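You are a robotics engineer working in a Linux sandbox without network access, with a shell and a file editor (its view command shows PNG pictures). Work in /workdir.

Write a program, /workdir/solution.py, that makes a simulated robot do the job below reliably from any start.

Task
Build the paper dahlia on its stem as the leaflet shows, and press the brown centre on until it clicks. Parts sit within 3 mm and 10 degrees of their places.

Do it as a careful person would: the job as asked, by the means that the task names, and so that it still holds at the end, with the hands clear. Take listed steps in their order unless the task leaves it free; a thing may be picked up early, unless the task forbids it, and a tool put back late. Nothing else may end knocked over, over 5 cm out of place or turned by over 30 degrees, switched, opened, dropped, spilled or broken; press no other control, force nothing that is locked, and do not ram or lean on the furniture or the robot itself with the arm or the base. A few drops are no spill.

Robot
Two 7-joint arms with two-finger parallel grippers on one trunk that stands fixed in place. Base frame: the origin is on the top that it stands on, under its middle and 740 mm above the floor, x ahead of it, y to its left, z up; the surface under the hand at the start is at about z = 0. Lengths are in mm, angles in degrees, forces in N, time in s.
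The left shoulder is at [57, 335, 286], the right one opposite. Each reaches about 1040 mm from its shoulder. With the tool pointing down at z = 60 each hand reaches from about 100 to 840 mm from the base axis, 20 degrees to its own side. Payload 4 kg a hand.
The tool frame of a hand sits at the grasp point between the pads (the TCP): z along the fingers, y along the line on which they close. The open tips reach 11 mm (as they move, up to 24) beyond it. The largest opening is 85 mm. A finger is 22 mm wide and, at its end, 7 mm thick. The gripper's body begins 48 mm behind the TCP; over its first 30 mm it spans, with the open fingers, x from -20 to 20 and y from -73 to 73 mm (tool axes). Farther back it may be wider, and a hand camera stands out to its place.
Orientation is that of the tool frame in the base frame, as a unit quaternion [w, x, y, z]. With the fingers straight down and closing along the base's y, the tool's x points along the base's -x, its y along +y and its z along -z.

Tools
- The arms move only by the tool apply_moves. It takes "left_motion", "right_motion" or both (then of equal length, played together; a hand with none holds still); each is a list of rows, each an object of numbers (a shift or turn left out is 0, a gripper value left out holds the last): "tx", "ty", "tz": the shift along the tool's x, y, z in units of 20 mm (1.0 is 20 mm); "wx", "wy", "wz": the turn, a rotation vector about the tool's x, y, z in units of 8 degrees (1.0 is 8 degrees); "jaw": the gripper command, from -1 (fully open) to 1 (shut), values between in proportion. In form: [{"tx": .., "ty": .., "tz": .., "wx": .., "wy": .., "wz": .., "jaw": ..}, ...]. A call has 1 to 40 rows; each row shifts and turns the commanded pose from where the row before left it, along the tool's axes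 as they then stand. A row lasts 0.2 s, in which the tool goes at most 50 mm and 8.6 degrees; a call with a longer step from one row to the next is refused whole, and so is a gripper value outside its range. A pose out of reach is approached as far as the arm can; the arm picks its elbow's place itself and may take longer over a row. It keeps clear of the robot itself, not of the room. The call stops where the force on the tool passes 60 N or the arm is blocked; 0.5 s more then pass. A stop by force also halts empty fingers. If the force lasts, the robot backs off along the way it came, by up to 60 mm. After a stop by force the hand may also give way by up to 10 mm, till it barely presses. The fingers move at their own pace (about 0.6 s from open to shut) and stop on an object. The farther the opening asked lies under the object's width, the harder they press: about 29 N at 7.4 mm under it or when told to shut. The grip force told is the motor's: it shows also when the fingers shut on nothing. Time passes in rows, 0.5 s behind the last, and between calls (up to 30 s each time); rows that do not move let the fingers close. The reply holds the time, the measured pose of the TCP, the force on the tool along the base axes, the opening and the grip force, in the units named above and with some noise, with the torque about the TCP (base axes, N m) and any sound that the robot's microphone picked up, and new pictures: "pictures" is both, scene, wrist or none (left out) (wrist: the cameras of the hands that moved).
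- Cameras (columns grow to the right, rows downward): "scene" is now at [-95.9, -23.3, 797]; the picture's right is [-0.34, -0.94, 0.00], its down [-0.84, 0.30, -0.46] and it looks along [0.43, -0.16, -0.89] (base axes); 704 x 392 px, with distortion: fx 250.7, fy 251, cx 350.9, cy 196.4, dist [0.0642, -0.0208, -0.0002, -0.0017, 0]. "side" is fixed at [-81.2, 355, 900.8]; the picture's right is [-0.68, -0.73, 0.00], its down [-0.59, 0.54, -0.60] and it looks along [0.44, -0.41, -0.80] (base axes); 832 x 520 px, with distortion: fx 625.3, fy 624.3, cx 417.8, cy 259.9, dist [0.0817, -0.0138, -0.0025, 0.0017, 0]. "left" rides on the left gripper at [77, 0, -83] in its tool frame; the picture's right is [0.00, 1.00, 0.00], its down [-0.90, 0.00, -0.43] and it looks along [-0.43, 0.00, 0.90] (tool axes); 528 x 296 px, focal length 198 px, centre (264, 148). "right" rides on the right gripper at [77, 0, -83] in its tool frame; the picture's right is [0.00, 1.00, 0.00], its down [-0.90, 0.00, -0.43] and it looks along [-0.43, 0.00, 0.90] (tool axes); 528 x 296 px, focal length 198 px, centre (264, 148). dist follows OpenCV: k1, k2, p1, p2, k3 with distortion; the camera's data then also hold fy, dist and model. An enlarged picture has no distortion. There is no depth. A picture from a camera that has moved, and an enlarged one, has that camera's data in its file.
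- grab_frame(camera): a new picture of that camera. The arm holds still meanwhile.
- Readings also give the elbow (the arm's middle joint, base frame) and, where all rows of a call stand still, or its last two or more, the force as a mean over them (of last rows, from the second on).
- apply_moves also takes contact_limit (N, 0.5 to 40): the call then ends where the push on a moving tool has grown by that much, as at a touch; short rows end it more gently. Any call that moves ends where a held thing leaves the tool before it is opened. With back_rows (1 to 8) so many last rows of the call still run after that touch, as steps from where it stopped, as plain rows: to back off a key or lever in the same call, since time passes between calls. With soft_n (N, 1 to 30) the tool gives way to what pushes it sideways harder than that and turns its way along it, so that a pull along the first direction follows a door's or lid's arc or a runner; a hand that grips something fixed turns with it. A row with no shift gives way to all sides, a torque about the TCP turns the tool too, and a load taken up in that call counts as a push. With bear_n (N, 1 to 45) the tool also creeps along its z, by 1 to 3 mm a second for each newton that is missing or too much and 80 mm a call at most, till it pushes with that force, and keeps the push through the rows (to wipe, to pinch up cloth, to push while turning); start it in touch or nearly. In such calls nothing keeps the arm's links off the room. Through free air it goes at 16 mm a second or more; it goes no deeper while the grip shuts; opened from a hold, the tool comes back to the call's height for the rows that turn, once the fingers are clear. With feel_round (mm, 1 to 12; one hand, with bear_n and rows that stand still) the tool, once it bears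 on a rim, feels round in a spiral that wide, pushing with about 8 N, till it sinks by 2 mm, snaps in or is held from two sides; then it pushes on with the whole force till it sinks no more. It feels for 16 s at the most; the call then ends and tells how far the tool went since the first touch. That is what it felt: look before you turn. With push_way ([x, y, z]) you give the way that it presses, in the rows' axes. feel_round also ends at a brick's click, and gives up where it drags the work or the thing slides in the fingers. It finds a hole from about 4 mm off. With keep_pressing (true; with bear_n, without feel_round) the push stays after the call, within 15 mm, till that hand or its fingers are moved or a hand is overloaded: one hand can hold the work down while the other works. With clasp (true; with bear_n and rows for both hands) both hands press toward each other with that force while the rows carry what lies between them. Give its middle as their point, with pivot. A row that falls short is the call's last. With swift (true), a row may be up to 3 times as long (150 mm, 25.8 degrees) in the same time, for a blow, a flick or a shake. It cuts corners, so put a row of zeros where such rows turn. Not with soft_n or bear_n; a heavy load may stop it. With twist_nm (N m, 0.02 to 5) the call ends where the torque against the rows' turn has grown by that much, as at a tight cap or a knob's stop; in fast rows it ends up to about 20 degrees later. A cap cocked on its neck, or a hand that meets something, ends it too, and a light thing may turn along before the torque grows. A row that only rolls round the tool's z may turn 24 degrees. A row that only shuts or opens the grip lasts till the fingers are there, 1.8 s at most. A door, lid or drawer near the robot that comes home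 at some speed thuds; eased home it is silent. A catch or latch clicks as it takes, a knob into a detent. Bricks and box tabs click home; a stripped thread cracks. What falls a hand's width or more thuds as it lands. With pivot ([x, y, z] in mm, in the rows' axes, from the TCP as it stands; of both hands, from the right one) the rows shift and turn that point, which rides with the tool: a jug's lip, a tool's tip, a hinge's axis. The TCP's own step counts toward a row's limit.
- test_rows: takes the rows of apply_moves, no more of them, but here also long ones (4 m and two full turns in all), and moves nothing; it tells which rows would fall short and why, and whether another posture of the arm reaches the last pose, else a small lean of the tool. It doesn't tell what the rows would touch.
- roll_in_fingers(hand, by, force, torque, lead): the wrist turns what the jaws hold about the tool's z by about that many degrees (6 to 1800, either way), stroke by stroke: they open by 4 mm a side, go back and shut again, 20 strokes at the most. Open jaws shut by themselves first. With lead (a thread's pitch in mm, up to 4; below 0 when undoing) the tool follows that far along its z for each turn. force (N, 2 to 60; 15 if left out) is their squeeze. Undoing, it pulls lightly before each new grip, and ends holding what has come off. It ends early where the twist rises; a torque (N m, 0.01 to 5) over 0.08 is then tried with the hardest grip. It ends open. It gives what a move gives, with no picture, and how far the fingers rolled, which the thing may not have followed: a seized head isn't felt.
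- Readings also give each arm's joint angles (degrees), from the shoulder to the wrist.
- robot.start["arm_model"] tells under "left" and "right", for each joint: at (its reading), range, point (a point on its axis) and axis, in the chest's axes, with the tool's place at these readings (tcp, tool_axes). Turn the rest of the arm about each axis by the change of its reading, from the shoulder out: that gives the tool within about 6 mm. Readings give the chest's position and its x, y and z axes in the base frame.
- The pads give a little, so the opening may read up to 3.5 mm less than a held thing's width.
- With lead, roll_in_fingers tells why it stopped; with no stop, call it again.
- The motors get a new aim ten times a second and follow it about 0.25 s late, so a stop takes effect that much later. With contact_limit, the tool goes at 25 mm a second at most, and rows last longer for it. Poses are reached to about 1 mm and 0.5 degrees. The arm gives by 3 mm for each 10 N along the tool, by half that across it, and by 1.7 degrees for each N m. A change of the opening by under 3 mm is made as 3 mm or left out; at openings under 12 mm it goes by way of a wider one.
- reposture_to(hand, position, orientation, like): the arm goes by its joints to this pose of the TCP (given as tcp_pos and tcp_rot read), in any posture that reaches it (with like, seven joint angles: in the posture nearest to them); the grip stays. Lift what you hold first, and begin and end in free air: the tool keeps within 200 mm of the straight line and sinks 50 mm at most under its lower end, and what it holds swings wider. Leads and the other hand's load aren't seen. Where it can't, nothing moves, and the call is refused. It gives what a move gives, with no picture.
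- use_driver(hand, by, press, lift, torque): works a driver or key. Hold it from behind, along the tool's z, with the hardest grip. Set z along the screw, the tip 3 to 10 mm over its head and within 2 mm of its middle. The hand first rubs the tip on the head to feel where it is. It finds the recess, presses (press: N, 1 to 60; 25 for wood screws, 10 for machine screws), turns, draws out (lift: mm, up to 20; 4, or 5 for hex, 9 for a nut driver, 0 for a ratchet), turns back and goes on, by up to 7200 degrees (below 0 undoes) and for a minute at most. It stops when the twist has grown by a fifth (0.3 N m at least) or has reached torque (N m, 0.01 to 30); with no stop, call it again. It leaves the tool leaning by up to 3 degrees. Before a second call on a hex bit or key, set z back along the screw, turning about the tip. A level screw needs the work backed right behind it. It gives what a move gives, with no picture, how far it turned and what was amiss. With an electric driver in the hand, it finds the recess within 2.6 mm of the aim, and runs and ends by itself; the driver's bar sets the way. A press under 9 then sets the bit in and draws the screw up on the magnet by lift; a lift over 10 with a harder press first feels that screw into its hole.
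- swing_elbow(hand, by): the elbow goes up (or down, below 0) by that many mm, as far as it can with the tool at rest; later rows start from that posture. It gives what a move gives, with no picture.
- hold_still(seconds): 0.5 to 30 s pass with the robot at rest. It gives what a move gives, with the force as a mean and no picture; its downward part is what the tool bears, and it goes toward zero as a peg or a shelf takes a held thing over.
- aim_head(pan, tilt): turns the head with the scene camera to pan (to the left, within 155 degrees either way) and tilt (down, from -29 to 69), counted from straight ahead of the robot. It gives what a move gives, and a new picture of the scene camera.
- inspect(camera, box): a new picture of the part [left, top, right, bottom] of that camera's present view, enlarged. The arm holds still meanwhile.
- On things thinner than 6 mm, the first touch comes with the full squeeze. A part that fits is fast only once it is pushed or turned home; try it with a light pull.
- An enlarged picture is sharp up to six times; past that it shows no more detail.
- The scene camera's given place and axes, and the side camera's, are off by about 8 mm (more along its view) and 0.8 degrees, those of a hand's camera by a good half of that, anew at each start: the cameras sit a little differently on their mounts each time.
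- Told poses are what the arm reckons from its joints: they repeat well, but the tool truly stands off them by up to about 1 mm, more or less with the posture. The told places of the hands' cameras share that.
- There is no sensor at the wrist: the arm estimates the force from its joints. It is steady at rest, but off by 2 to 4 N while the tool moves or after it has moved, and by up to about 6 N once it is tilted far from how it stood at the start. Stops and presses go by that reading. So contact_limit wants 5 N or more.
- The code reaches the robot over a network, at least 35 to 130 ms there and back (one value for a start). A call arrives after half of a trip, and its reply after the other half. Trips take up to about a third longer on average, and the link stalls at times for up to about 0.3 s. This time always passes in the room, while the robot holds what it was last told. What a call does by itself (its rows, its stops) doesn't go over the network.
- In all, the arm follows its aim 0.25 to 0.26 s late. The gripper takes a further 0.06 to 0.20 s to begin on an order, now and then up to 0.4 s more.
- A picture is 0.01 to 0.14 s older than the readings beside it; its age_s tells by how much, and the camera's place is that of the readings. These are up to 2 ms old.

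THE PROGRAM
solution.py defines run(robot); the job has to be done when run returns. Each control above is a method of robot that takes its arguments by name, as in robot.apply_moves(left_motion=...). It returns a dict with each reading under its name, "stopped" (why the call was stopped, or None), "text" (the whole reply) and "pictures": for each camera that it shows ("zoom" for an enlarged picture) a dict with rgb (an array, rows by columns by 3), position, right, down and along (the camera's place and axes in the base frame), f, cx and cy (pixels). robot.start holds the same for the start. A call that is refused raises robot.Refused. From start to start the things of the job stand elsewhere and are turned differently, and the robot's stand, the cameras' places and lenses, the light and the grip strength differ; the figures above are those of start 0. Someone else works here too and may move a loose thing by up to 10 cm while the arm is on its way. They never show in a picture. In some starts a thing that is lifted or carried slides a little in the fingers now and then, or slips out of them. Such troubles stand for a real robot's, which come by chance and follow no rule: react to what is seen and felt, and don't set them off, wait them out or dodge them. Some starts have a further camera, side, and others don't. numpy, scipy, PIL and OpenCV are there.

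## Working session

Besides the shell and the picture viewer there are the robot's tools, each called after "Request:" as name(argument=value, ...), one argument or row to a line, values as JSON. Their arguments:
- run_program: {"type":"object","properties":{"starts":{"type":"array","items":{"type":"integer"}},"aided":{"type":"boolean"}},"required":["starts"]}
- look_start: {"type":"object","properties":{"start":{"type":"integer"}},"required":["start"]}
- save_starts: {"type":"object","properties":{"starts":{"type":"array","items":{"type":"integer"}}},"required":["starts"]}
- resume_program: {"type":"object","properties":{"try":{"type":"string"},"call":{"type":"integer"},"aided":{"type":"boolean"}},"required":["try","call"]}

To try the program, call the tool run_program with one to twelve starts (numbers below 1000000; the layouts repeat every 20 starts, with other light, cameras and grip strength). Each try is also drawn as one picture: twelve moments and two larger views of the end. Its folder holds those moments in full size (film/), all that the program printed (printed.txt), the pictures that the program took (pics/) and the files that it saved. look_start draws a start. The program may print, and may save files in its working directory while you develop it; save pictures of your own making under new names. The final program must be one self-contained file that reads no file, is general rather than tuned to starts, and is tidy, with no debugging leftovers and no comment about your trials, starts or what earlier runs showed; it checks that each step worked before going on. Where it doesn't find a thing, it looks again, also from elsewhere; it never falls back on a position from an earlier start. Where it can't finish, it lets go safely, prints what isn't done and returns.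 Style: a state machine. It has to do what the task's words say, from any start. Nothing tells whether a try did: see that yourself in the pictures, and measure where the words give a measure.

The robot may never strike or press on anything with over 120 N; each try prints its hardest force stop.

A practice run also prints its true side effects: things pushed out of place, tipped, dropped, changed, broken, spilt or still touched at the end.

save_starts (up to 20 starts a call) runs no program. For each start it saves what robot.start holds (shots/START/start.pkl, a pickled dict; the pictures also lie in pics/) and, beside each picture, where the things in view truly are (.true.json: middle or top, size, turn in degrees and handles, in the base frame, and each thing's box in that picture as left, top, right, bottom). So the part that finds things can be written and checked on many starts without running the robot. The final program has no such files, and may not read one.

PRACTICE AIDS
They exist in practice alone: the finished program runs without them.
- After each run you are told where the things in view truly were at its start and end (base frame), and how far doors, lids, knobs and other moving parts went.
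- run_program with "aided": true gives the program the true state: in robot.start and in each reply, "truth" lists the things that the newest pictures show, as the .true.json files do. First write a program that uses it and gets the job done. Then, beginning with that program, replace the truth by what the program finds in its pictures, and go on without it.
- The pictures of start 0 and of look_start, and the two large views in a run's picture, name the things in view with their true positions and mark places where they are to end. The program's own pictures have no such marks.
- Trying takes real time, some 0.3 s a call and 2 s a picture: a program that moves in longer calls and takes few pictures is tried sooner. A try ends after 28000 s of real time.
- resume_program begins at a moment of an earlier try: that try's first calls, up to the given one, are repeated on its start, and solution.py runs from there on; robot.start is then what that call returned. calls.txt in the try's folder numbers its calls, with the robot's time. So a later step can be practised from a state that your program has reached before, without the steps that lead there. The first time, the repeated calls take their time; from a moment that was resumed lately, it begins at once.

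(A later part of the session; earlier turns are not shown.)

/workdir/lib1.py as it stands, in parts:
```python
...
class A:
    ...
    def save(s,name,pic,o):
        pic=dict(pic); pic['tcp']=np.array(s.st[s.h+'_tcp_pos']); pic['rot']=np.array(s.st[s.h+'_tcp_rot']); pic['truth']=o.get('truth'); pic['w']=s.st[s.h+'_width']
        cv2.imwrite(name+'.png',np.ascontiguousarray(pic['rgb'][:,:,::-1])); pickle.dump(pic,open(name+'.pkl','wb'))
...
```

View /workdir/pics/a.png

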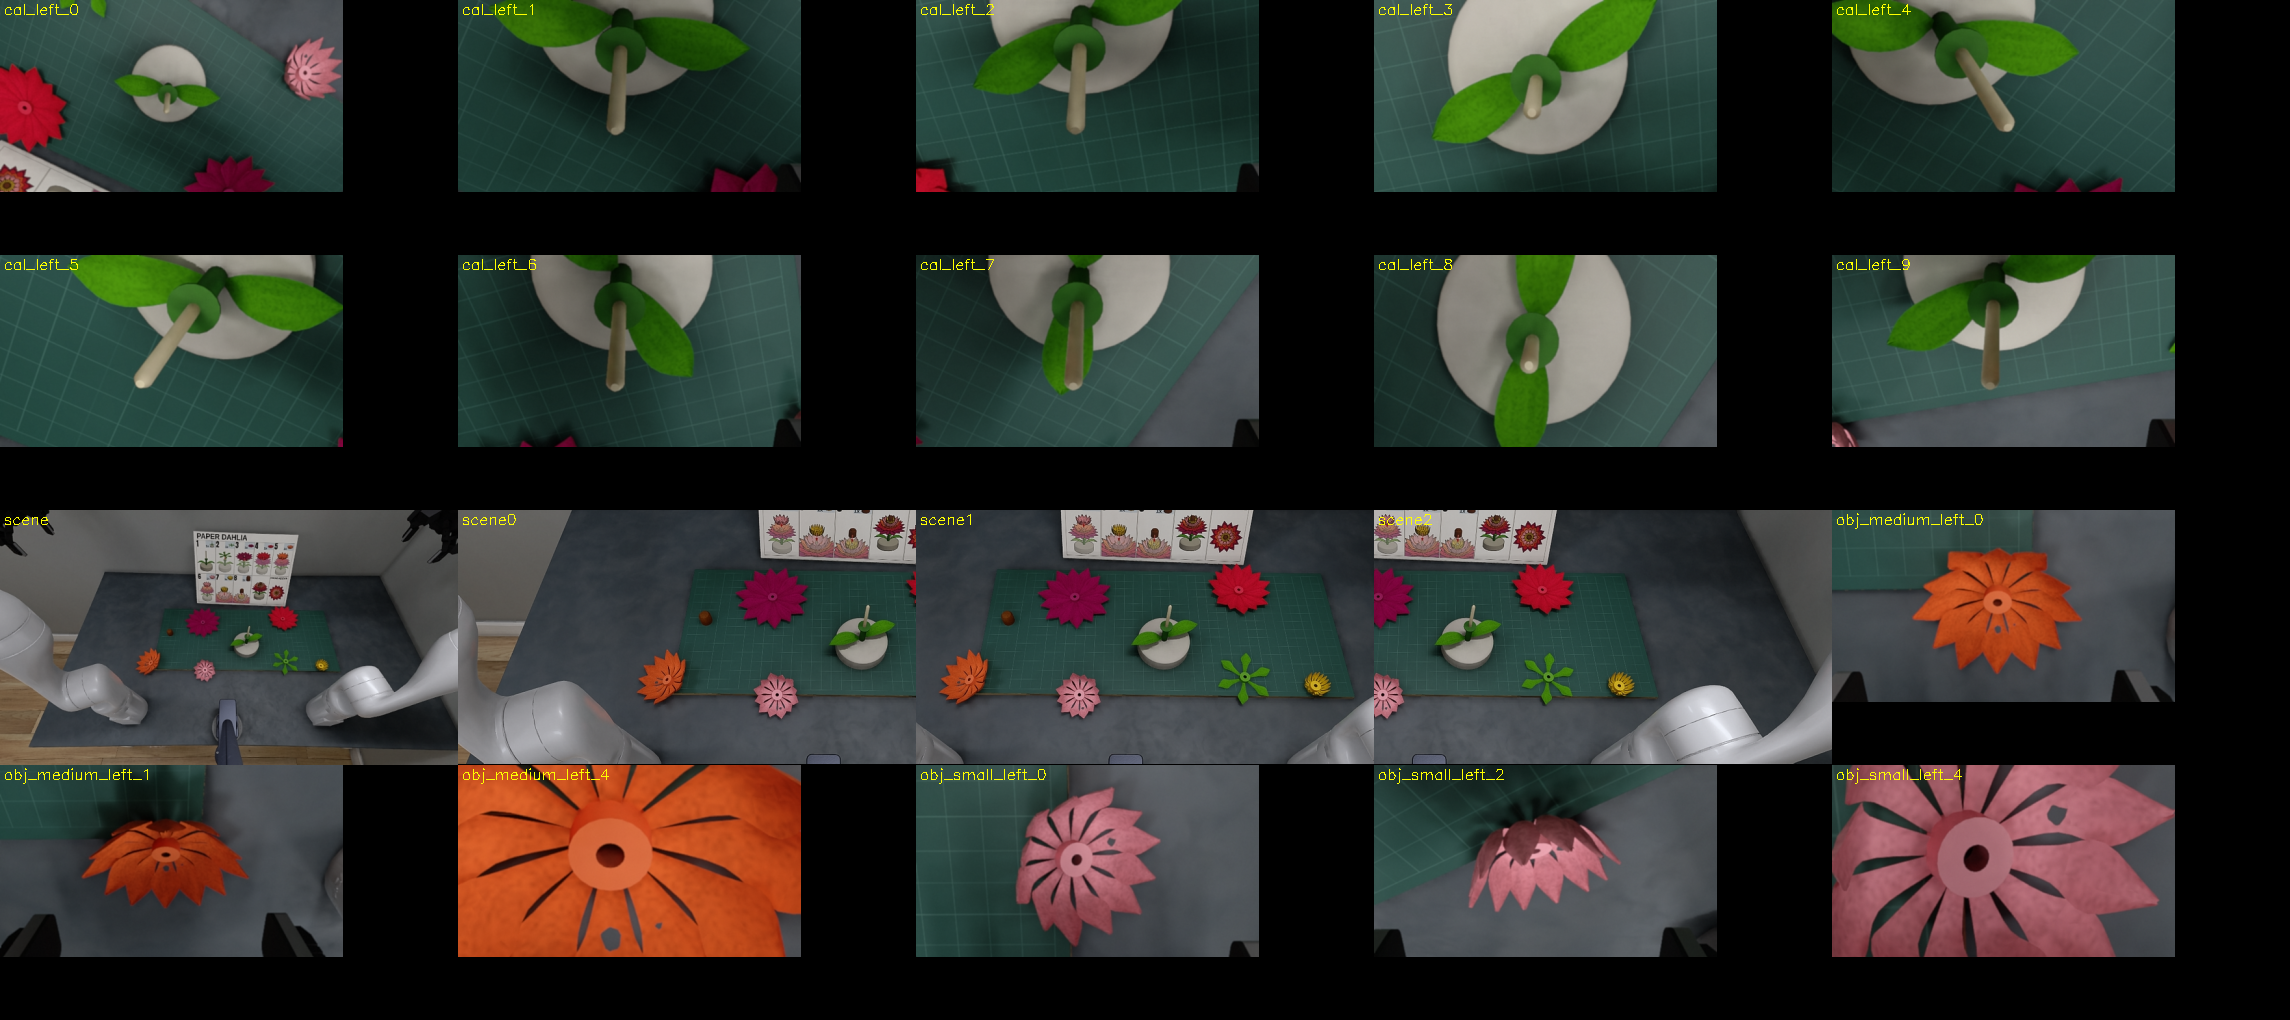

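```bash
cd /workdir; cat > vis.py <<'E'
import numpy as np, cv2, pickle, copy
from scipy.spatial.transform import Rotation
from scipy.optimize import least_squares
UP=np.array([0.,0,1])
def turn(v): return cv2.Rodrigues(np.radians(np.asarray(v,float)))[0]
def unit(v): return v/np.maximum(np.linalg.norm(v,axis=-1,keepdims=True),1e-9)
def circle(r,z,n=48):
    a=np.arange(n)*2*np.pi/n
    return np.stack([r*np.cos(a),r*np.sin(a),np.full(n,float(z))],1)
class View:
    def __init__(s,pic,mount=np.zeros(6)):
        s.rgb=np.ascontiguousarray(pic['rgb']); s.image=cv2.GaussianBlur(s.rgb.astype(np.float32),(0,0),0.8)
        s.told=np.array(pic['position'],float),np.stack([pic['right'],pic['down'],pic['along']],1).astype(float)
        s.focal=np.array([pic['f'],pic.get('fy',pic['f'])]); s.middle=np.array([pic['cx'],pic['cy']])-0.5
        s.remount(mount)
    def remount(s,m):
        s.origin=s.told[0]+s.told[1]@m[:3]; s.axes=s.told[1]@turn(m[3:])
    def project(s,P):
        c=(P-s.origin)@s.axes
        return s.middle+s.focal*c[...,:2]/np.maximum(c[...,2:],1)
    def scale(s,P): return s.focal[0]/((P-s.origin)@s.axes[:,2])
    def inside(s,uv,m=2):
        h,w=s.rgb.shape[:2]
        return (uv[...,0]>m)&(uv[...,0]<w-1-m)&(uv[...,1]>m)&(uv[...,1]<h-1-m)
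def sample(img,uv):
    sh=uv.shape[:-1]; m=uv.reshape(sh[0],-1,2).astype(np.float32)
    return cv2.remap(img,m,None,cv2.INTER_LINEAR,borderMode=cv2.BORDER_REPLICATE).reshape(sh+img.shape[2:])
def contrast(view,uv,n,offs):
    t=n[:,::-1]*[-1,1]
    g=uv[:,None,None]+offs[None,:,None,None]*n[:,None,None]+np.arange(-3,4,1.5)[None,None,:,None]*t[:,None,None]
    a=sample(view.image,g+0.75*n[:,None,None]).mean(2); b=sample(view.image,g-0.75*n[:,None,None]).mean(2)
    return np.linalg.norm(a-b,axis=-1),np.linalg.norm(a+b,axis=-1)/2
def find_edges(view,uv,n,reach):
    offs=np.arange(-np.ceil(reach)-1,np.ceil(reach)+1.1,0.5)
    d,level=contrast(view,uv,n,offs)
    peak=(d[:,1:-1]>=d[:,:-2])&(d[:,1:-1]>d[:,2:])
    rel=d/(level+40)
    sc=np.where(peak,np.sqrt(rel[:,1:-1])*np.exp(-0.5*(offs[1:-1]/reach)**2),0)
    k=sc.argmax(1)+1; i=np.arange(len(uv))
    a,b,c=d[i,k-1],d[i,k],d[i,k+1]
    off=offs[k]+0.25*(a-c)/np.minimum(a-2*b+c,-1e-6)
    w=np.where(sc.max(1)>0,np.clip((rel[i,k]-0.008)/0.04,0,1),0)*view.inside(uv)
    return np.clip(off,-reach-1,reach+1),w
def rim(view,pose,r,z,n=48):
    L=circle(r,z,n); uv=view.project(L@pose[1].T+pose[0])
    t=unit(np.roll(uv,-1,0)-np.roll(uv,1,0))
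    return L,t[:,::-1]*[1,-1]
def hull(view,pose,profile,n=80):
    L=np.vstack([circle(r,z,96) for r,z in profile]); uv=view.project(L@pose[1].T+pose[0])
    k=cv2.convexHull(uv.astype(np.float32),returnPoints=False)[:,0]; k=np.append(k,k[0])
    seg=np.diff(uv[k],axis=0); s=np.append(0,np.cumsum(np.linalg.norm(seg,axis=1)))
    at=(np.arange(n)+0.5)*s[-1]/n
    pts=np.stack([np.interp(at,s,L[k,j]) for j in range(3)],1)
    return pts,unit(seg[np.searchsorted(s,at)-1])[:,::-1]*[1,-1]
def join(*parts): return tuple(np.vstack(x) for x in zip(*parts))
def pick(part,keep): return part[0][keep],part[1][keep]
def covered(view,pose,L,profile,margin=2):
    P=np.vstack([circle(r,z,24) for r,z in profile])
    h=cv2.convexHull(view.project(P@pose[1].T+pose[0]).astype(np.float32))
    return np.array([cv2.pointPolygonTest(h,tuple(map(float,u)),True)>-margin for u in view.project(L@pose[1].T+pose[0])])
def draw(view,pose,outline,sc=2,reach=2):
    im=cv2.resize((255*(view.rgb/255.)**.7).astype(np.uint8)[:,:,::-1],None,fx=sc,fy=sc,interpolation=cv2.INTER_CUBIC)
    L,n=outline(view,pose); uv=view.project(L@pose[1].T+pose[0]); off,w=find_edges(view,uv,n,reach)
    for u,o,ww in zip(uv,off,w):
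        cv2.circle(im,tuple(int(x) for x in np.round(((u+.5)*sc-.5)*4)),5,(255,255,0) if abs(o)<1 and ww>.3 else (255,0,0),-1,shift=2)
    return im
def load(f,m=np.zeros(6)): return View(pickle.load(open(f,'rb')),m)
E
cat > cal.py <<'E'
from vis import *
import sys,json
D=dict(tip=155.,pin=3.,cz=85.,cr=10.5,br=52.,bz=28.)
def stand_outline(view,pose,D=D):
    prof=[(D['pin'],D['cz']),(D['pin'],D['tip']-3),(1.5,D['tip'])]
    pin=hull(view,pose,prof,90)
    col=rim(view,pose,D['cr'],D['cz'],40); col=pick(col,~covered(view,pose,col[0],prof))
    base=hull(view,pose,[(D['br'],0),(D['br'],D['bz'])],70)
    return join(pin,col,base)
def search(view,outline,pose,span,step):
    L,n=outline(view,pose)
    g=np.arange(-span,span+.01,step); sh=np.array([(x,y,0) for x in g for y in g])
    uv=view.project((L@pose[1].T+pose[0])[None]+sh[:,None])
    k=max(1,view.scale(pose[0])*step*0.7)
    img=cv2.GaussianBlur(view.image,(0,0),k)
    a=sample(img,uv+k*n); b=sample(img,uv-k*n)
    rel=np.linalg.norm(a-b,axis=-1)/(np.linalg.norm(a+b,axis=-1)/2+40)
    sc=(np.minimum(rel,.25)*view.inside(uv)).mean(1)
    return pose[0]+sh[sc.argmax()],sc.max()
def track(views,outline,x,place,prior,reaches):
    for reach in reaches:
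        M=[]
        for v in views:
            pose=place(x,v); L,n=outline(v,pose); P=L@pose[1].T+pose[0]; uv=v.project(P); s=v.scale(P.mean(0))
            off,w=find_edges(v,uv,n,max(reach*s,1.5)); M.append((L,n,(uv*n).sum(1)+off,w,s))
        def res(x):
            out=[]
            for v,(L,n,t,w,s) in zip(views,M):
                pose=place(x,v); e=((v.project(L@pose[1].T+pose[0])*n).sum(1)-t)/max(0.3*reach*s,0.5)
                out.append(np.sqrt(w)*np.sign(e)*np.sqrt(np.log1p(e*e)))
            return np.concatenate(out+[prior(x)])
        x=least_squares(res,x,max_nfev=8,method='lm' if 0 else 'trf').x
    return x,M
if __name__=='__main__':
  for R,S in (('runs/010_start7',[315,-25,9.]),('runs/010_start11',[315,-75,9.])):
    for h in ('left','right'):
        V=[load(f'{R}/cal_{h}_{k}.pkl') for k in range(10)]
        I=np.eye(3); own=[]
        for v in V:
            p,s=search(v,stand_outline,(np.array(S)+[5,-5,0],I),20,1.5)
            x,M=track([v],stand_outline,np.zeros(6),lambda x,v:(p+x[:3],turn(x[3:])),lambda x:x/[5,5,4,.6,.6,.1],[3,2,1,.5])
            own.append((p+x[:3],turn(x[3:])))
        K=np.vstack([circle(10,85,4),circle(50,28,4),[[0,0,155]]*4])
        T=[v.project(K@o[1].T+o[0]) for v,o in zip(V,own)]
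        def place(x,v): v.remount(x[:6]); return np.array([x[6],x[7],9.]),I
        def res(x): return np.concatenate([(v.project(K+place(x,v)[0])-t).ravel() for v,t in zip(V,T)])
        x=least_squares(res,np.r_[np.zeros(6),S[:2]],loss='soft_l1').x
        x,M=track(V,stand_outline,x,place,lambda x:x[:6]/[5,5,5,.5,.5,.5],[1.5,1,.5,.3])
        print(R,h,np.round(x,2))
        for v,(L,n,t,w,s) in zip(V,M):
            pose=place(x,v); e=(t-(v.project(L+pose[0])*n).sum(1))/s
            pinm=(np.arange(len(L))<90)&(L[:,2]>140)
            y,_=track([v],lambda v,p:pick(stand_outline(v,p),(lambda L:L[:,2]>120)(stand_outline(v,p)[0])),np.zeros(2),lambda y,v:(pose[0]+[y[0],y[1],0],I),lambda y:y/5,[1,.5,.3])
            f=lambda m:round(float(np.median(e[m&(w>.5)])),2) if (m&(w>.5)).any() else None
            print('  tipshift',np.round(y,2),'pin',f(pinm),'col',f((np.arange(len(L))>=90)&(L[:,2]>80)),'baseT',f((L[:,2]<80)&(L[:,2]>27)),'baseB',f(L[:,2]<1))
        np.save(f'{R}/mount_{h}.npy',x[:6])
        cv2.imwrite(f'pics/cal_{R[-2:]}{h}.png',np.vstack([np.hstack([draw(v,place(x,v),stand_outline,1.5) for v in V[i:i+2]]) for i in (0,2,4)]))
E
time python3 cal.py
```

```text
runs/010_start7 left [-5.1000e+00  2.2900e+00 -5.2000e-01  3.2000e-01  1.7000e-01 -6.4000e-01
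  3.1524e+02 -2.5410e+01]
  tipshift [-0.5  -0.54] pin -0.39 col -1.27 baseT -0.06 baseB -0.45
  tipshift [ 0.02 -0.07] pin 0.01 col 0.23 baseT 0.15 baseB None
  tipshift [-0.11 -0.16] pin -0.17 col 0.43 baseT 0.12 baseB None
  tipshift [-0.01  0.02] pin -0.01 col 0.12 baseT -0.05 baseB None
  tipshift [-0.05 -0.34] pin -0.05 col None baseT 0.01 baseB None
  tipshift [-0.17  0.11] pin -0.08 col 0.43 baseT 0.12 baseB 0.0
  tipshift [-0.12 -0.04] pin -0.07 col None baseT 0.08 baseB None
  tipshift [ 0.   -0.09] pin 0.0 col 0.18 baseT -0.04 baseB None
  tipshift [ 0.28 -0.19] pin -0.25 col 0.0 baseT -0.16 baseB None
  tipshift [-0.13  0.04] pin 0.01 col None baseT -0.08 baseB None
runs/010_start7 right [-1.0300e+00  2.2000e-01 -3.9800e+00  4.5000e-01 -7.0000e-01  3.0000e-02
  3.1568e+02 -2.4390e+01]
  tipshift [-1.48  0.88] pin -0.81 col -1.23 baseT -0.03 baseB -0.21
  tipshift [-0.23  0.09] pin -0.03 col 0.53 baseT 0.09 baseB None
  tipshift [-0.27 -0.05] pin -0.01 col 0.22 baseT 0.06 baseB None
  tipshift [0.04 0.1 ] pin 0.03 col None baseT -0.01 baseB None
  tipshift [-0.14 -0.09] pin -0.01 col 0.12 baseT 0.2 baseB -0.05
  tipshift [0.09 0.19] pin -0.13 col -0.42 baseT 0.2 baseB -0.14
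  tipshift [-0.15  0.34] pin -0.03 col 0.76 baseT 0.0 baseB None
  tipshift [-0.01  0.1 ] pin 0.01 col None baseT 0.05 baseB None
  tipshift [0.02 0.07] pin -0.04 col 0.73 baseT -0.07 baseB None
  tipshift [-0.1  -0.12] pin 0.1 col 0.52 baseT 0.05 baseB None
runs/010_start11 left [ 4.8600e+00  4.7000e-01 -3.1900e+00  0.0000e+00  2.0000e-02  2.5000e-01
  3.1596e+02 -7.4950e+01]
  tipshift [-1.49 -0.73] pin -0.38 col -0.74 baseT -0.12 baseB -0.11
  tipshift [ 0.02 -0.02] pin 0.07 col None baseT 0.21 baseB None
  tipshift [-0.22  0.05] pin -0.03 col 0.55 baseT -0.06 baseB None
  tipshift [ 0.12 -0.07] pin 0.03 col 0.42 baseT -0.08 baseB None
  tipshift [ 0.01 -0.33] pin -0.06 col None baseT 0.05 baseB None
  tipshift [-0.3   0.12] pin -0.03 col None baseT -0.02 baseB 0.17
  tipshift [-0.06 -0.31] pin 0.01 col None baseT 0.16 baseB None
  tipshift [0.1  0.11] pin 0.12 col 0.77 baseT 0.42 baseB None
  tipshift [-0.01 -0.05] pin -0.01 col None baseT 0.06 baseB None
  tipshift [-0.12 -0.11] pin -0.01 col None baseT 0.35 baseB None
runs/010_start11 right [ 2.100e-01 -9.700e-01  2.030e+00  1.700e-01 -1.000e-01 -3.400e-01
  3.144e+02 -7.433e+01]
  tipshift [-1.44  0.59] pin -1.25 col -1.24 baseT -0.07 baseB 0.05
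  tipshift [-0.21  0.29] pin -0.1 col -0.07 baseT 0.14 baseB None
  tipshift [-0.05 -0.05] pin 0.06 col 0.75 baseT 0.25 baseB None
  tipshift [ 0.07 -0.02] pin 0.06 col None baseT -0.02 baseB None
  tipshift [-0.41 -0.17] pin -0.12 col 0.41 baseT 0.1 baseB -0.13
  tipshift [0.02 0.19] pin -0.06 col -0.54 baseT 0.14 baseB -0.07
  tipshift [-0.17  0.32] pin -0.11 col -0.26 baseT 0.1 baseB None
  tipshift [0.06 0.33] pin -0.08 col 0.19 baseT 0.15 baseB None
  tipshift [0.09 0.04] pin -0.05 col 0.04 baseT -0.0 baseB None
  tipshift [ 0.29 -0.11] pin -0.1 col 0.53 baseT 0.2 baseB None
real	0m3.782s
user	0m4.789s
sys	0m0.181s
```

View /workdir/pics/cal_11left.png

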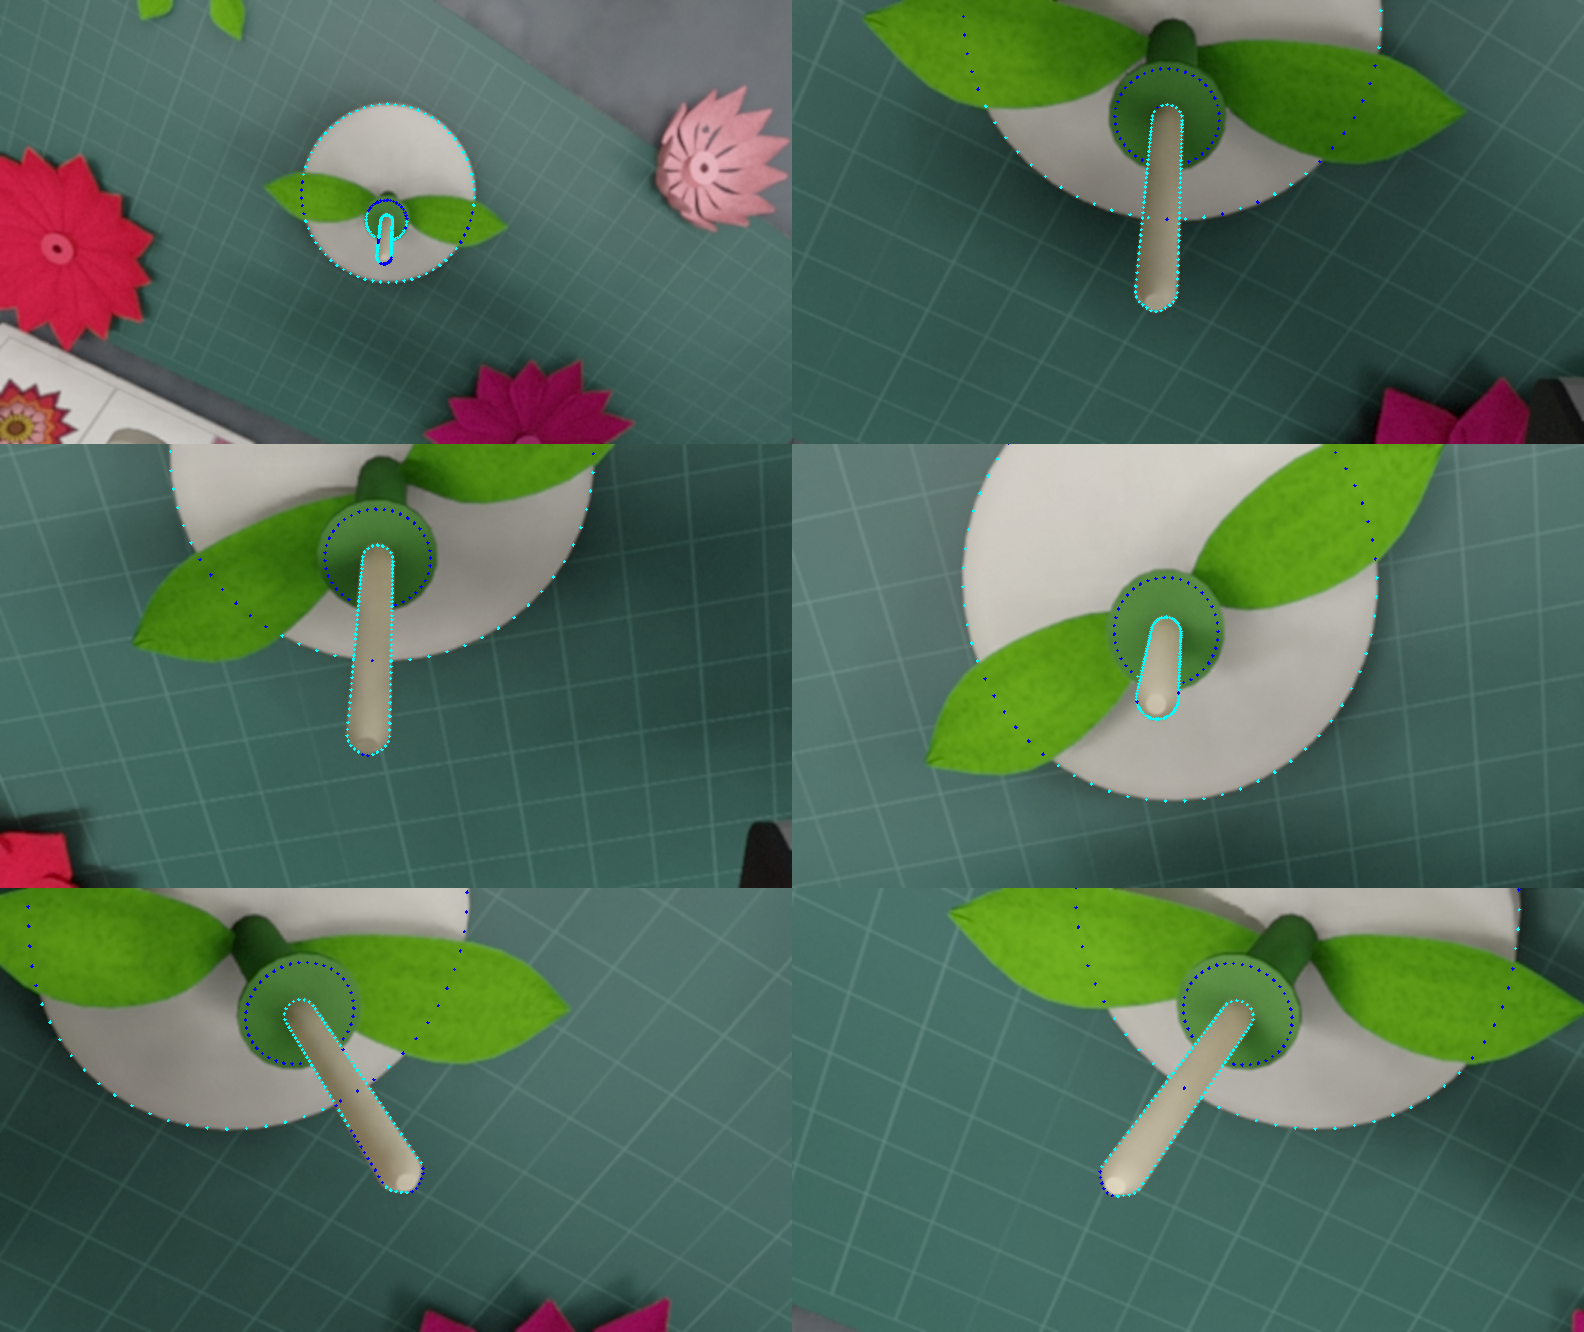

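```bash
cd /workdir; cat > col.py <<'E'
import json,pickle,numpy as np,cv2,collections
out=collections.defaultdict(list)
for s in range(20):
    st=pickle.load(open(f'shots/{s}/start.pkl','rb'))
    for cam in ('scene','left','right','side'):
        hsv=cv2.cvtColor(st['pictures'][cam]['rgb'].astype(np.float32)/255,cv2.COLOR_RGB2HSV)
        for t in json.load(open(f'shots/{s}/pics/000_{cam}.true.json'))['things']:
            n=t['name']
            l,tp,r,b=t['box']
            if 'leaflet' in n or l<2 or tp<2 or r>hsv.shape[1]-3 or b>hsv.shape[0]-3: continue
            p=hsv[tp:b,l:r].reshape(-1,3); H=(p[:,0]+90)%360-90
            if 'board' in n: m=(H>130)&(H<200)&(p[:,1]>.15)
            else: m=(p[:,1]>(.25 if 'small' in n else .55))&(H<130)&(p[:,2]>.1)
            if m.sum()<(0.15*len(p) if 'stand' not in n else 20): continue
            out[n].append([*np.percentile(H[m],[10,50,90]),*np.percentile(p[m,1],[10,50,90]),np.median(p[m,2])])
np.set_printoptions(precision=2,suppress=True,linewidth=150)
for n,v in out.items():
    v=np.array(v); print(n,len(v)); print('  min',v.min(0)); print('  med',np.median(v,0)); print('  max',v.max(0))
E
python3 col.py
```

```text
Traceback (most recent call last):
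  File "/workdir/col.py", line 9, in <module>
    l,tp,r,b=t['box']
             ~^^^^^^^
KeyError: 'box'
```

```bash
cd /workdir; sed -i "s/cr=10.5/cr=12./" cal.py; python3 cal.py | grep -A1 runs | head -0; cat > hub.py <<'E'
from vis import *
from cal import track,search
import glob,cal
np.set_printoptions(precision=2,suppress=True,linewidth=150)
R='runs/010_start7'
for n in ['calyx','largest','large','medium','small','stamen']:
    fs=sorted(glob.glob(f'{R}/obj_{n}_*.pkl')); h=fs[0].split('_')[-2]
    V=[load(f,np.load(f'{R}/mount_{h}.npy')) for f in fs]
    t=[t for t in pickle.load(open(fs[0],'rb'))['truth'] if t['name'].split()[0]==n][0]
    D=[9.5,3.2]
    ol=lambda v,p:join(rim(v,p,D[0],10,60),rim(v,p,D[1],10,30))
    p,s=search(V[-1],ol,(np.array([*t['centre'][:2],9.]),np.eye(3)),8,.5)
    place=lambda x,v:(p+x[:3],turn([x[3],x[4],0]))
    x,M=track(V,ol,np.zeros(5),place,lambda x:x/[5,5,5,20,20],[1.5,1,.5,.3])
    L,nn,tt,w,s=M[-1]; v=V[-1]; pose=place(x,v); e=(tt-(v.project(L@pose[1].T+pose[0])*nn).sum(1))/s
    print(n,t['centre'],p+x[:3],x[3:],'rim',np.median(e[:60]),'hole',np.median(e[60:]),w.mean())
E
python3 hub.py
```

```text
calyx [275.0, -206.0, 14.0] [ 275.84 -206.33    8.89] [-5.42 -0.25] rim -0.38536820157684215 hole -0.15968518782300595 0.8888889
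largest [415.0, 152.0, 16.0] [414.94 155.28   9.  ] [ 4.58 -0.03] rim -0.13074492286651976 hole -0.08141392449857829 0.7786564
large [422.0, -237.0, 20.0] [ 422.86 -235.15    9.13] [-4.51 -0.25] rim -0.07013643041848361 hole -0.13144534797692592 0.63994354
medium [241.0, 344.0, 24.0] [240.71 344.53   9.09] [5.82 0.39] rim -0.1409374949731792 hole -0.1821132943837499 0.61117345
small [229.0, 179.0, 25.0] [228.87 179.     9.85] [ 4.48 -0.08] rim -0.024158458511699954 hole -0.09530039993092465 0.58848816
stamen [225.0, -371.0, 21.0] [ 225.47 -370.89    9.18] [-5.46  0.2 ] rim -0.0875295730760739 hole -0.15200146898164843 0.62222224
```

```bash
cd /workdir && ls -la && cat lib1.py && cat vis.py
```

```text
total 68
drwxr-xr-x  6 agent agent 4096 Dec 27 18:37 .
drwxr-xr-x 22 root  root  4096 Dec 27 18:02 ..
-rw-r--r--  1 agent agent 3399 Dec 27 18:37 cal.py
-rw-r--r--  1 agent agent  555 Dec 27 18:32 chk.py
-rw-r--r--  1 agent agent 1122 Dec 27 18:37 col.py
-rw-r--r--  1 agent agent  905 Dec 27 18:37 hub.py
-rw-r--r--  1 agent agent 3064 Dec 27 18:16 lib0.py
-rw-r--r--  1 agent agent 3606 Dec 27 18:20 lib1.py
-rw-r--r--  1 agent agent  797 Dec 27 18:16 mont.py
drwxr-xr-x  2 agent agent 4096 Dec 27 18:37 pics
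drwxr-xr-x 12 agent agent 4096 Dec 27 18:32 runs
drwxr-xr-x 22 agent agent 4096 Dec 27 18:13 shots
-rw-r--r--  1 agent agent 5494 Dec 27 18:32 solution.py
drwxr-xr-x  3 agent agent 4096 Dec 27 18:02 start0
-rw-r--r--  1 agent agent  765 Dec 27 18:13 tab.py
-rw-r--r--  1 agent agent 3857 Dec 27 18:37 vis.py
import numpy as np, cv2, pickle
from scipy.spatial.transform import Rotation as Rot
def q2R(q): return Rot.from_quat([q[1],q[2],q[3],q[0]]).as_matrix()
DOWN=np.diag([-1.,1,-1])
def Rz(a): return Rot.from_euler('z',a,degrees=True).as_matrix()
def Ry(a): return Rot.from_euler('y',a,degrees=True).as_matrix()
def Rx(a): return Rot.from_euler('x',a,degrees=True).as_matrix()
def proj(c,P):
    d=np.asarray(P,float)-c['position']; z=d@c['along']
    return np.stack([c['cx']+c['f']*(d@c['right'])/z,c['cy']+c.get('fy',c['f'])*(d@c['down'])/z],-1)
CAMP=np.array([77.,0,-83]); CAMA=np.array([-.43,0,.903])
def viewpose(target,dist,R):
    return np.array(target,float)-R@CAMA*dist-R@CAMP
class A:
    def __init__(s,robot,h,st):
        s.r=robot; s.h=h; s.st=st; s.p,s.R=s.pose()
    def pose(s): return np.array(s.st[s.h+'_tcp_pos'],float),q2R(s.st[s.h+'_tcp_rot'])
    def show(s,tag):
        h=s.h; print(tag,h,'t',s.st['time'],'cmd',np.round(s.p,1),s.st[h+'_tcp_pos'],'F',s.st[h+'_ft_force'],'w',s.st[h+'_width'],s.st[h+'_grasp_force'],(s.st['stopped'] or '')[:60],[l for l in s.st['text'].split('\n') if 'sound' in l or 'click' in l or 'heard' in l])
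    def go(s,p,R=None,step=40,w=None,**kw):
        p=np.array(p,float); R1=s.R if R is None else R
        rv=Rot.from_matrix(s.R.T@R1).as_rotvec()
        n=max(1,int(np.ceil(max(np.linalg.norm(p-s.p)/step,np.degrees(np.linalg.norm(rv))/7.5))))
        rows=[];Rc=s.R
        for i in range(n):
            t=Rc.T@(p-s.p)/n/20; ww=np.degrees(rv)/n/8
            d={k:float(v) for k,v in zip(('tx','ty','tz','wx','wy','wz'),(*t,*ww))}
            if w is not None: d['jaw']=float(1-2*w/85)
            rows.append(d); Rc=Rc@Rot.from_rotvec(rv/n).as_matrix()
        for i in range(0,n,40):
            o=s.r.apply_moves(**{s.h+'_motion':rows[i:i+40]},**kw); s.st.update(o)
            if o['stopped']: break
        s.p,s.R=p,R1
        if o['stopped'] or 'bear_n' in kw or 'soft_n' in kw or np.linalg.norm(s.pose()[0]-p)>5: s.p,s.R=s.pose(); s.show('!!')
        return o
    def hold(s,t=0.5):
        o=s.r.hold_still(seconds=t); s.st.update(o); return o
    def fine(s,p,R=None,tol=0.35):
        p=np.array(p,float)
        s.go(p,R,step=15)
        for i in range(6):
            e=p-s.pose()[0]
            if np.linalg.norm(e[:2])<tol and abs(e[2])<0.6: break
            s.go(s.p+0.7*e)
        s.show('fine %d'%i)
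    def jaw(s,w):
        o=s.r.apply_moves(**{s.h+'_motion':[dict(jaw=float(1-2*w/85))]}); s.st.update(o); s.show('jaw %g'%w); return o
    def cam(s):
        p,R=s.pose()
        c=dict(position=p+R@CAMP,along=R@CAMA/np.linalg.norm(CAMA),right=R@np.array([0,1.,0]),f=198.5,cx=264,cy=148)
        c['down']=np.cross(c['along'],c['right']); return c
    def save(s,name,pic,o):
        pic=dict(pic); pic['tcp']=np.array(s.st[s.h+'_tcp_pos']); pic['rot']=np.array(s.st[s.h+'_tcp_rot']); pic['truth']=o.get('truth'); pic['w']=s.st[s.h+'_width']
        cv2.imwrite(name+'.png',np.ascontiguousarray(pic['rgb'][:,:,::-1])); pickle.dump(pic,open(name+'.pkl','wb'))
    def zoom(s,P,half,name):
        c=s.cam(); u=proj(c,P); z=(np.array(P)-c['position'])@c['along']; k=198.5*half/z
        o=s.r.inspect(camera=s.h,box=[int(v) for v in (max(0,u[0]-k),max(0,u[1]-k),min(528,u[0]+k),min(296,u[1]+k))]); s.st.update(o)
        s.save(name,o['pictures']['zoom'],o); return o
    def grab(s,name):
        o=s.r.grab_frame(camera=s.h); s.st.update(o); s.save(name,o['pictures'][s.h],o); return o
def tr(o,n):
    for t in o.get('truth',[]):
        if t['name']==n: return {k:t[k] for k in ('name','centre','yaw','tilt','foot_top_z')}
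import numpy as np, cv2, pickle, copy
from scipy.spatial.transform import Rotation
from scipy.optimize import least_squares
UP=np.array([0.,0,1])
def turn(v): return cv2.Rodrigues(np.radians(np.asarray(v,float)))[0]
def unit(v): return v/np.maximum(np.linalg.norm(v,axis=-1,keepdims=True),1e-9)
def circle(r,z,n=48):
    a=np.arange(n)*2*np.pi/n
    return np.stack([r*np.cos(a),r*np.sin(a),np.full(n,float(z))],1)
class View:
    def __init__(s,pic,mount=np.zeros(6)):
        s.rgb=np.ascontiguousarray(pic['rgb']); s.image=cv2.GaussianBlur(s.rgb.astype(np.float32),(0,0),0.8)
        s.told=np.array(pic['position'],float),np.stack([pic['right'],pic['down'],pic['along']],1).astype(float)
        s.focal=np.array([pic['f'],pic.get('fy',pic['f'])]); s.middle=np.array([pic['cx'],pic['cy']])-0.5
        s.remount(mount)
    def remount(s,m):
        s.origin=s.told[0]+s.told[1]@m[:3]; s.axes=s.told[1]@turn(m[3:])
    def project(s,P):
        c=(P-s.origin)@s.axes
        return s.middle+s.focal*c[...,:2]/np.maximum(c[...,2:],1)
    def scale(s,P): return s.focal[0]/((P-s.origin)@s.axes[:,2])
    def inside(s,uv,m=2):
        h,w=s.rgb.shape[:2]
        return (uv[...,0]>m)&(uv[...,0]<w-1-m)&(uv[...,1]>m)&(uv[...,1]<h-1-m)
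def sample(img,uv):
    sh=uv.shape[:-1]; m=uv.reshape(sh[0],-1,2).astype(np.float32)
    return cv2.remap(img,m,None,cv2.INTER_LINEAR,borderMode=cv2.BORDER_REPLICATE).reshape(sh+img.shape[2:])
def contrast(view,uv,n,offs):
    t=n[:,::-1]*[-1,1]
    g=uv[:,None,None]+offs[None,:,None,None]*n[:,None,None]+np.arange(-3,4,1.5)[None,None,:,None]*t[:,None,None]
    a=sample(view.image,g+0.75*n[:,None,None]).mean(2); b=sample(view.image,g-0.75*n[:,None,None]).mean(2)
    return np.linalg.norm(a-b,axis=-1),np.linalg.norm(a+b,axis=-1)/2
def find_edges(view,uv,n,reach):
    offs=np.arange(-np.ceil(reach)-1,np.ceil(reach)+1.1,0.5)
    d,level=contrast(view,uv,n,offs)
    peak=(d[:,1:-1]>=d[:,:-2])&(d[:,1:-1]>d[:,2:])
    rel=d/(level+40)
    sc=np.where(peak,np.sqrt(rel[:,1:-1])*np.exp(-0.5*(offs[1:-1]/reach)**2),0)
    k=sc.argmax(1)+1; i=np.arange(len(uv))
    a,b,c=d[i,k-1],d[i,k],d[i,k+1]
    off=offs[k]+0.25*(a-c)/np.minimum(a-2*b+c,-1e-6)
    w=np.where(sc.max(1)>0,np.clip((rel[i,k]-0.008)/0.04,0,1),0)*view.inside(uv)
    return np.clip(off,-reach-1,reach+1),w
def rim(view,pose,r,z,n=48):
    L=circle(r,z,n); uv=view.project(L@pose[1].T+pose[0])
    t=unit(np.roll(uv,-1,0)-np.roll(uv,1,0))
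    return L,t[:,::-1]*[1,-1]
def hull(view,pose,profile,n=80):
    L=np.vstack([circle(r,z,96) for r,z in profile]); uv=view.project(L@pose[1].T+pose[0])
    k=cv2.convexHull(uv.astype(np.float32),returnPoints=False)[:,0]; k=np.append(k,k[0])
    seg=np.diff(uv[k],axis=0); s=np.append(0,np.cumsum(np.linalg.norm(seg,axis=1)))
    at=(np.arange(n)+0.5)*s[-1]/n
    pts=np.stack([np.interp(at,s,L[k,j]) for j in range(3)],1)
    return pts,unit(seg[np.searchsorted(s,at)-1])[:,::-1]*[1,-1]
def join(*parts): return tuple(np.vstack(x) for x in zip(*parts))
def pick(part,keep): return part[0][keep],part[1][keep]
def covered(view,pose,L,profile,margin=2):
    P=np.vstack([circle(r,z,24) for r,z in profile])
    h=cv2.convexHull(view.project(P@pose[1].T+pose[0]).astype(np.float32))
    return np.array([cv2.pointPolygonTest(h,tuple(map(float,u)),True)>-margin for u in view.project(L@pose[1].T+pose[0])])
def draw(view,pose,outline,sc=2,reach=2):
    im=cv2.resize((255*(view.rgb/255.)**.7).astype(np.uint8)[:,:,::-1],None,fx=sc,fy=sc,interpolation=cv2.INTER_CUBIC)
    L,n=outline(view,pose); uv=view.project(L@pose[1].T+pose[0]); off,w=find_edges(view,uv,n,reach)
    for u,o,ww in zip(uv,off,w):
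        cv2.circle(im,tuple(int(x) for x in np.round(((u+.5)*sc-.5)*4)),5,(255,255,0) if abs(o)<1 and ww>.3 else (255,0,0),-1,shift=2)
    return im
def load(f,m=np.zeros(6)): return View(pickle.load(open(f,'rb')),m)
```

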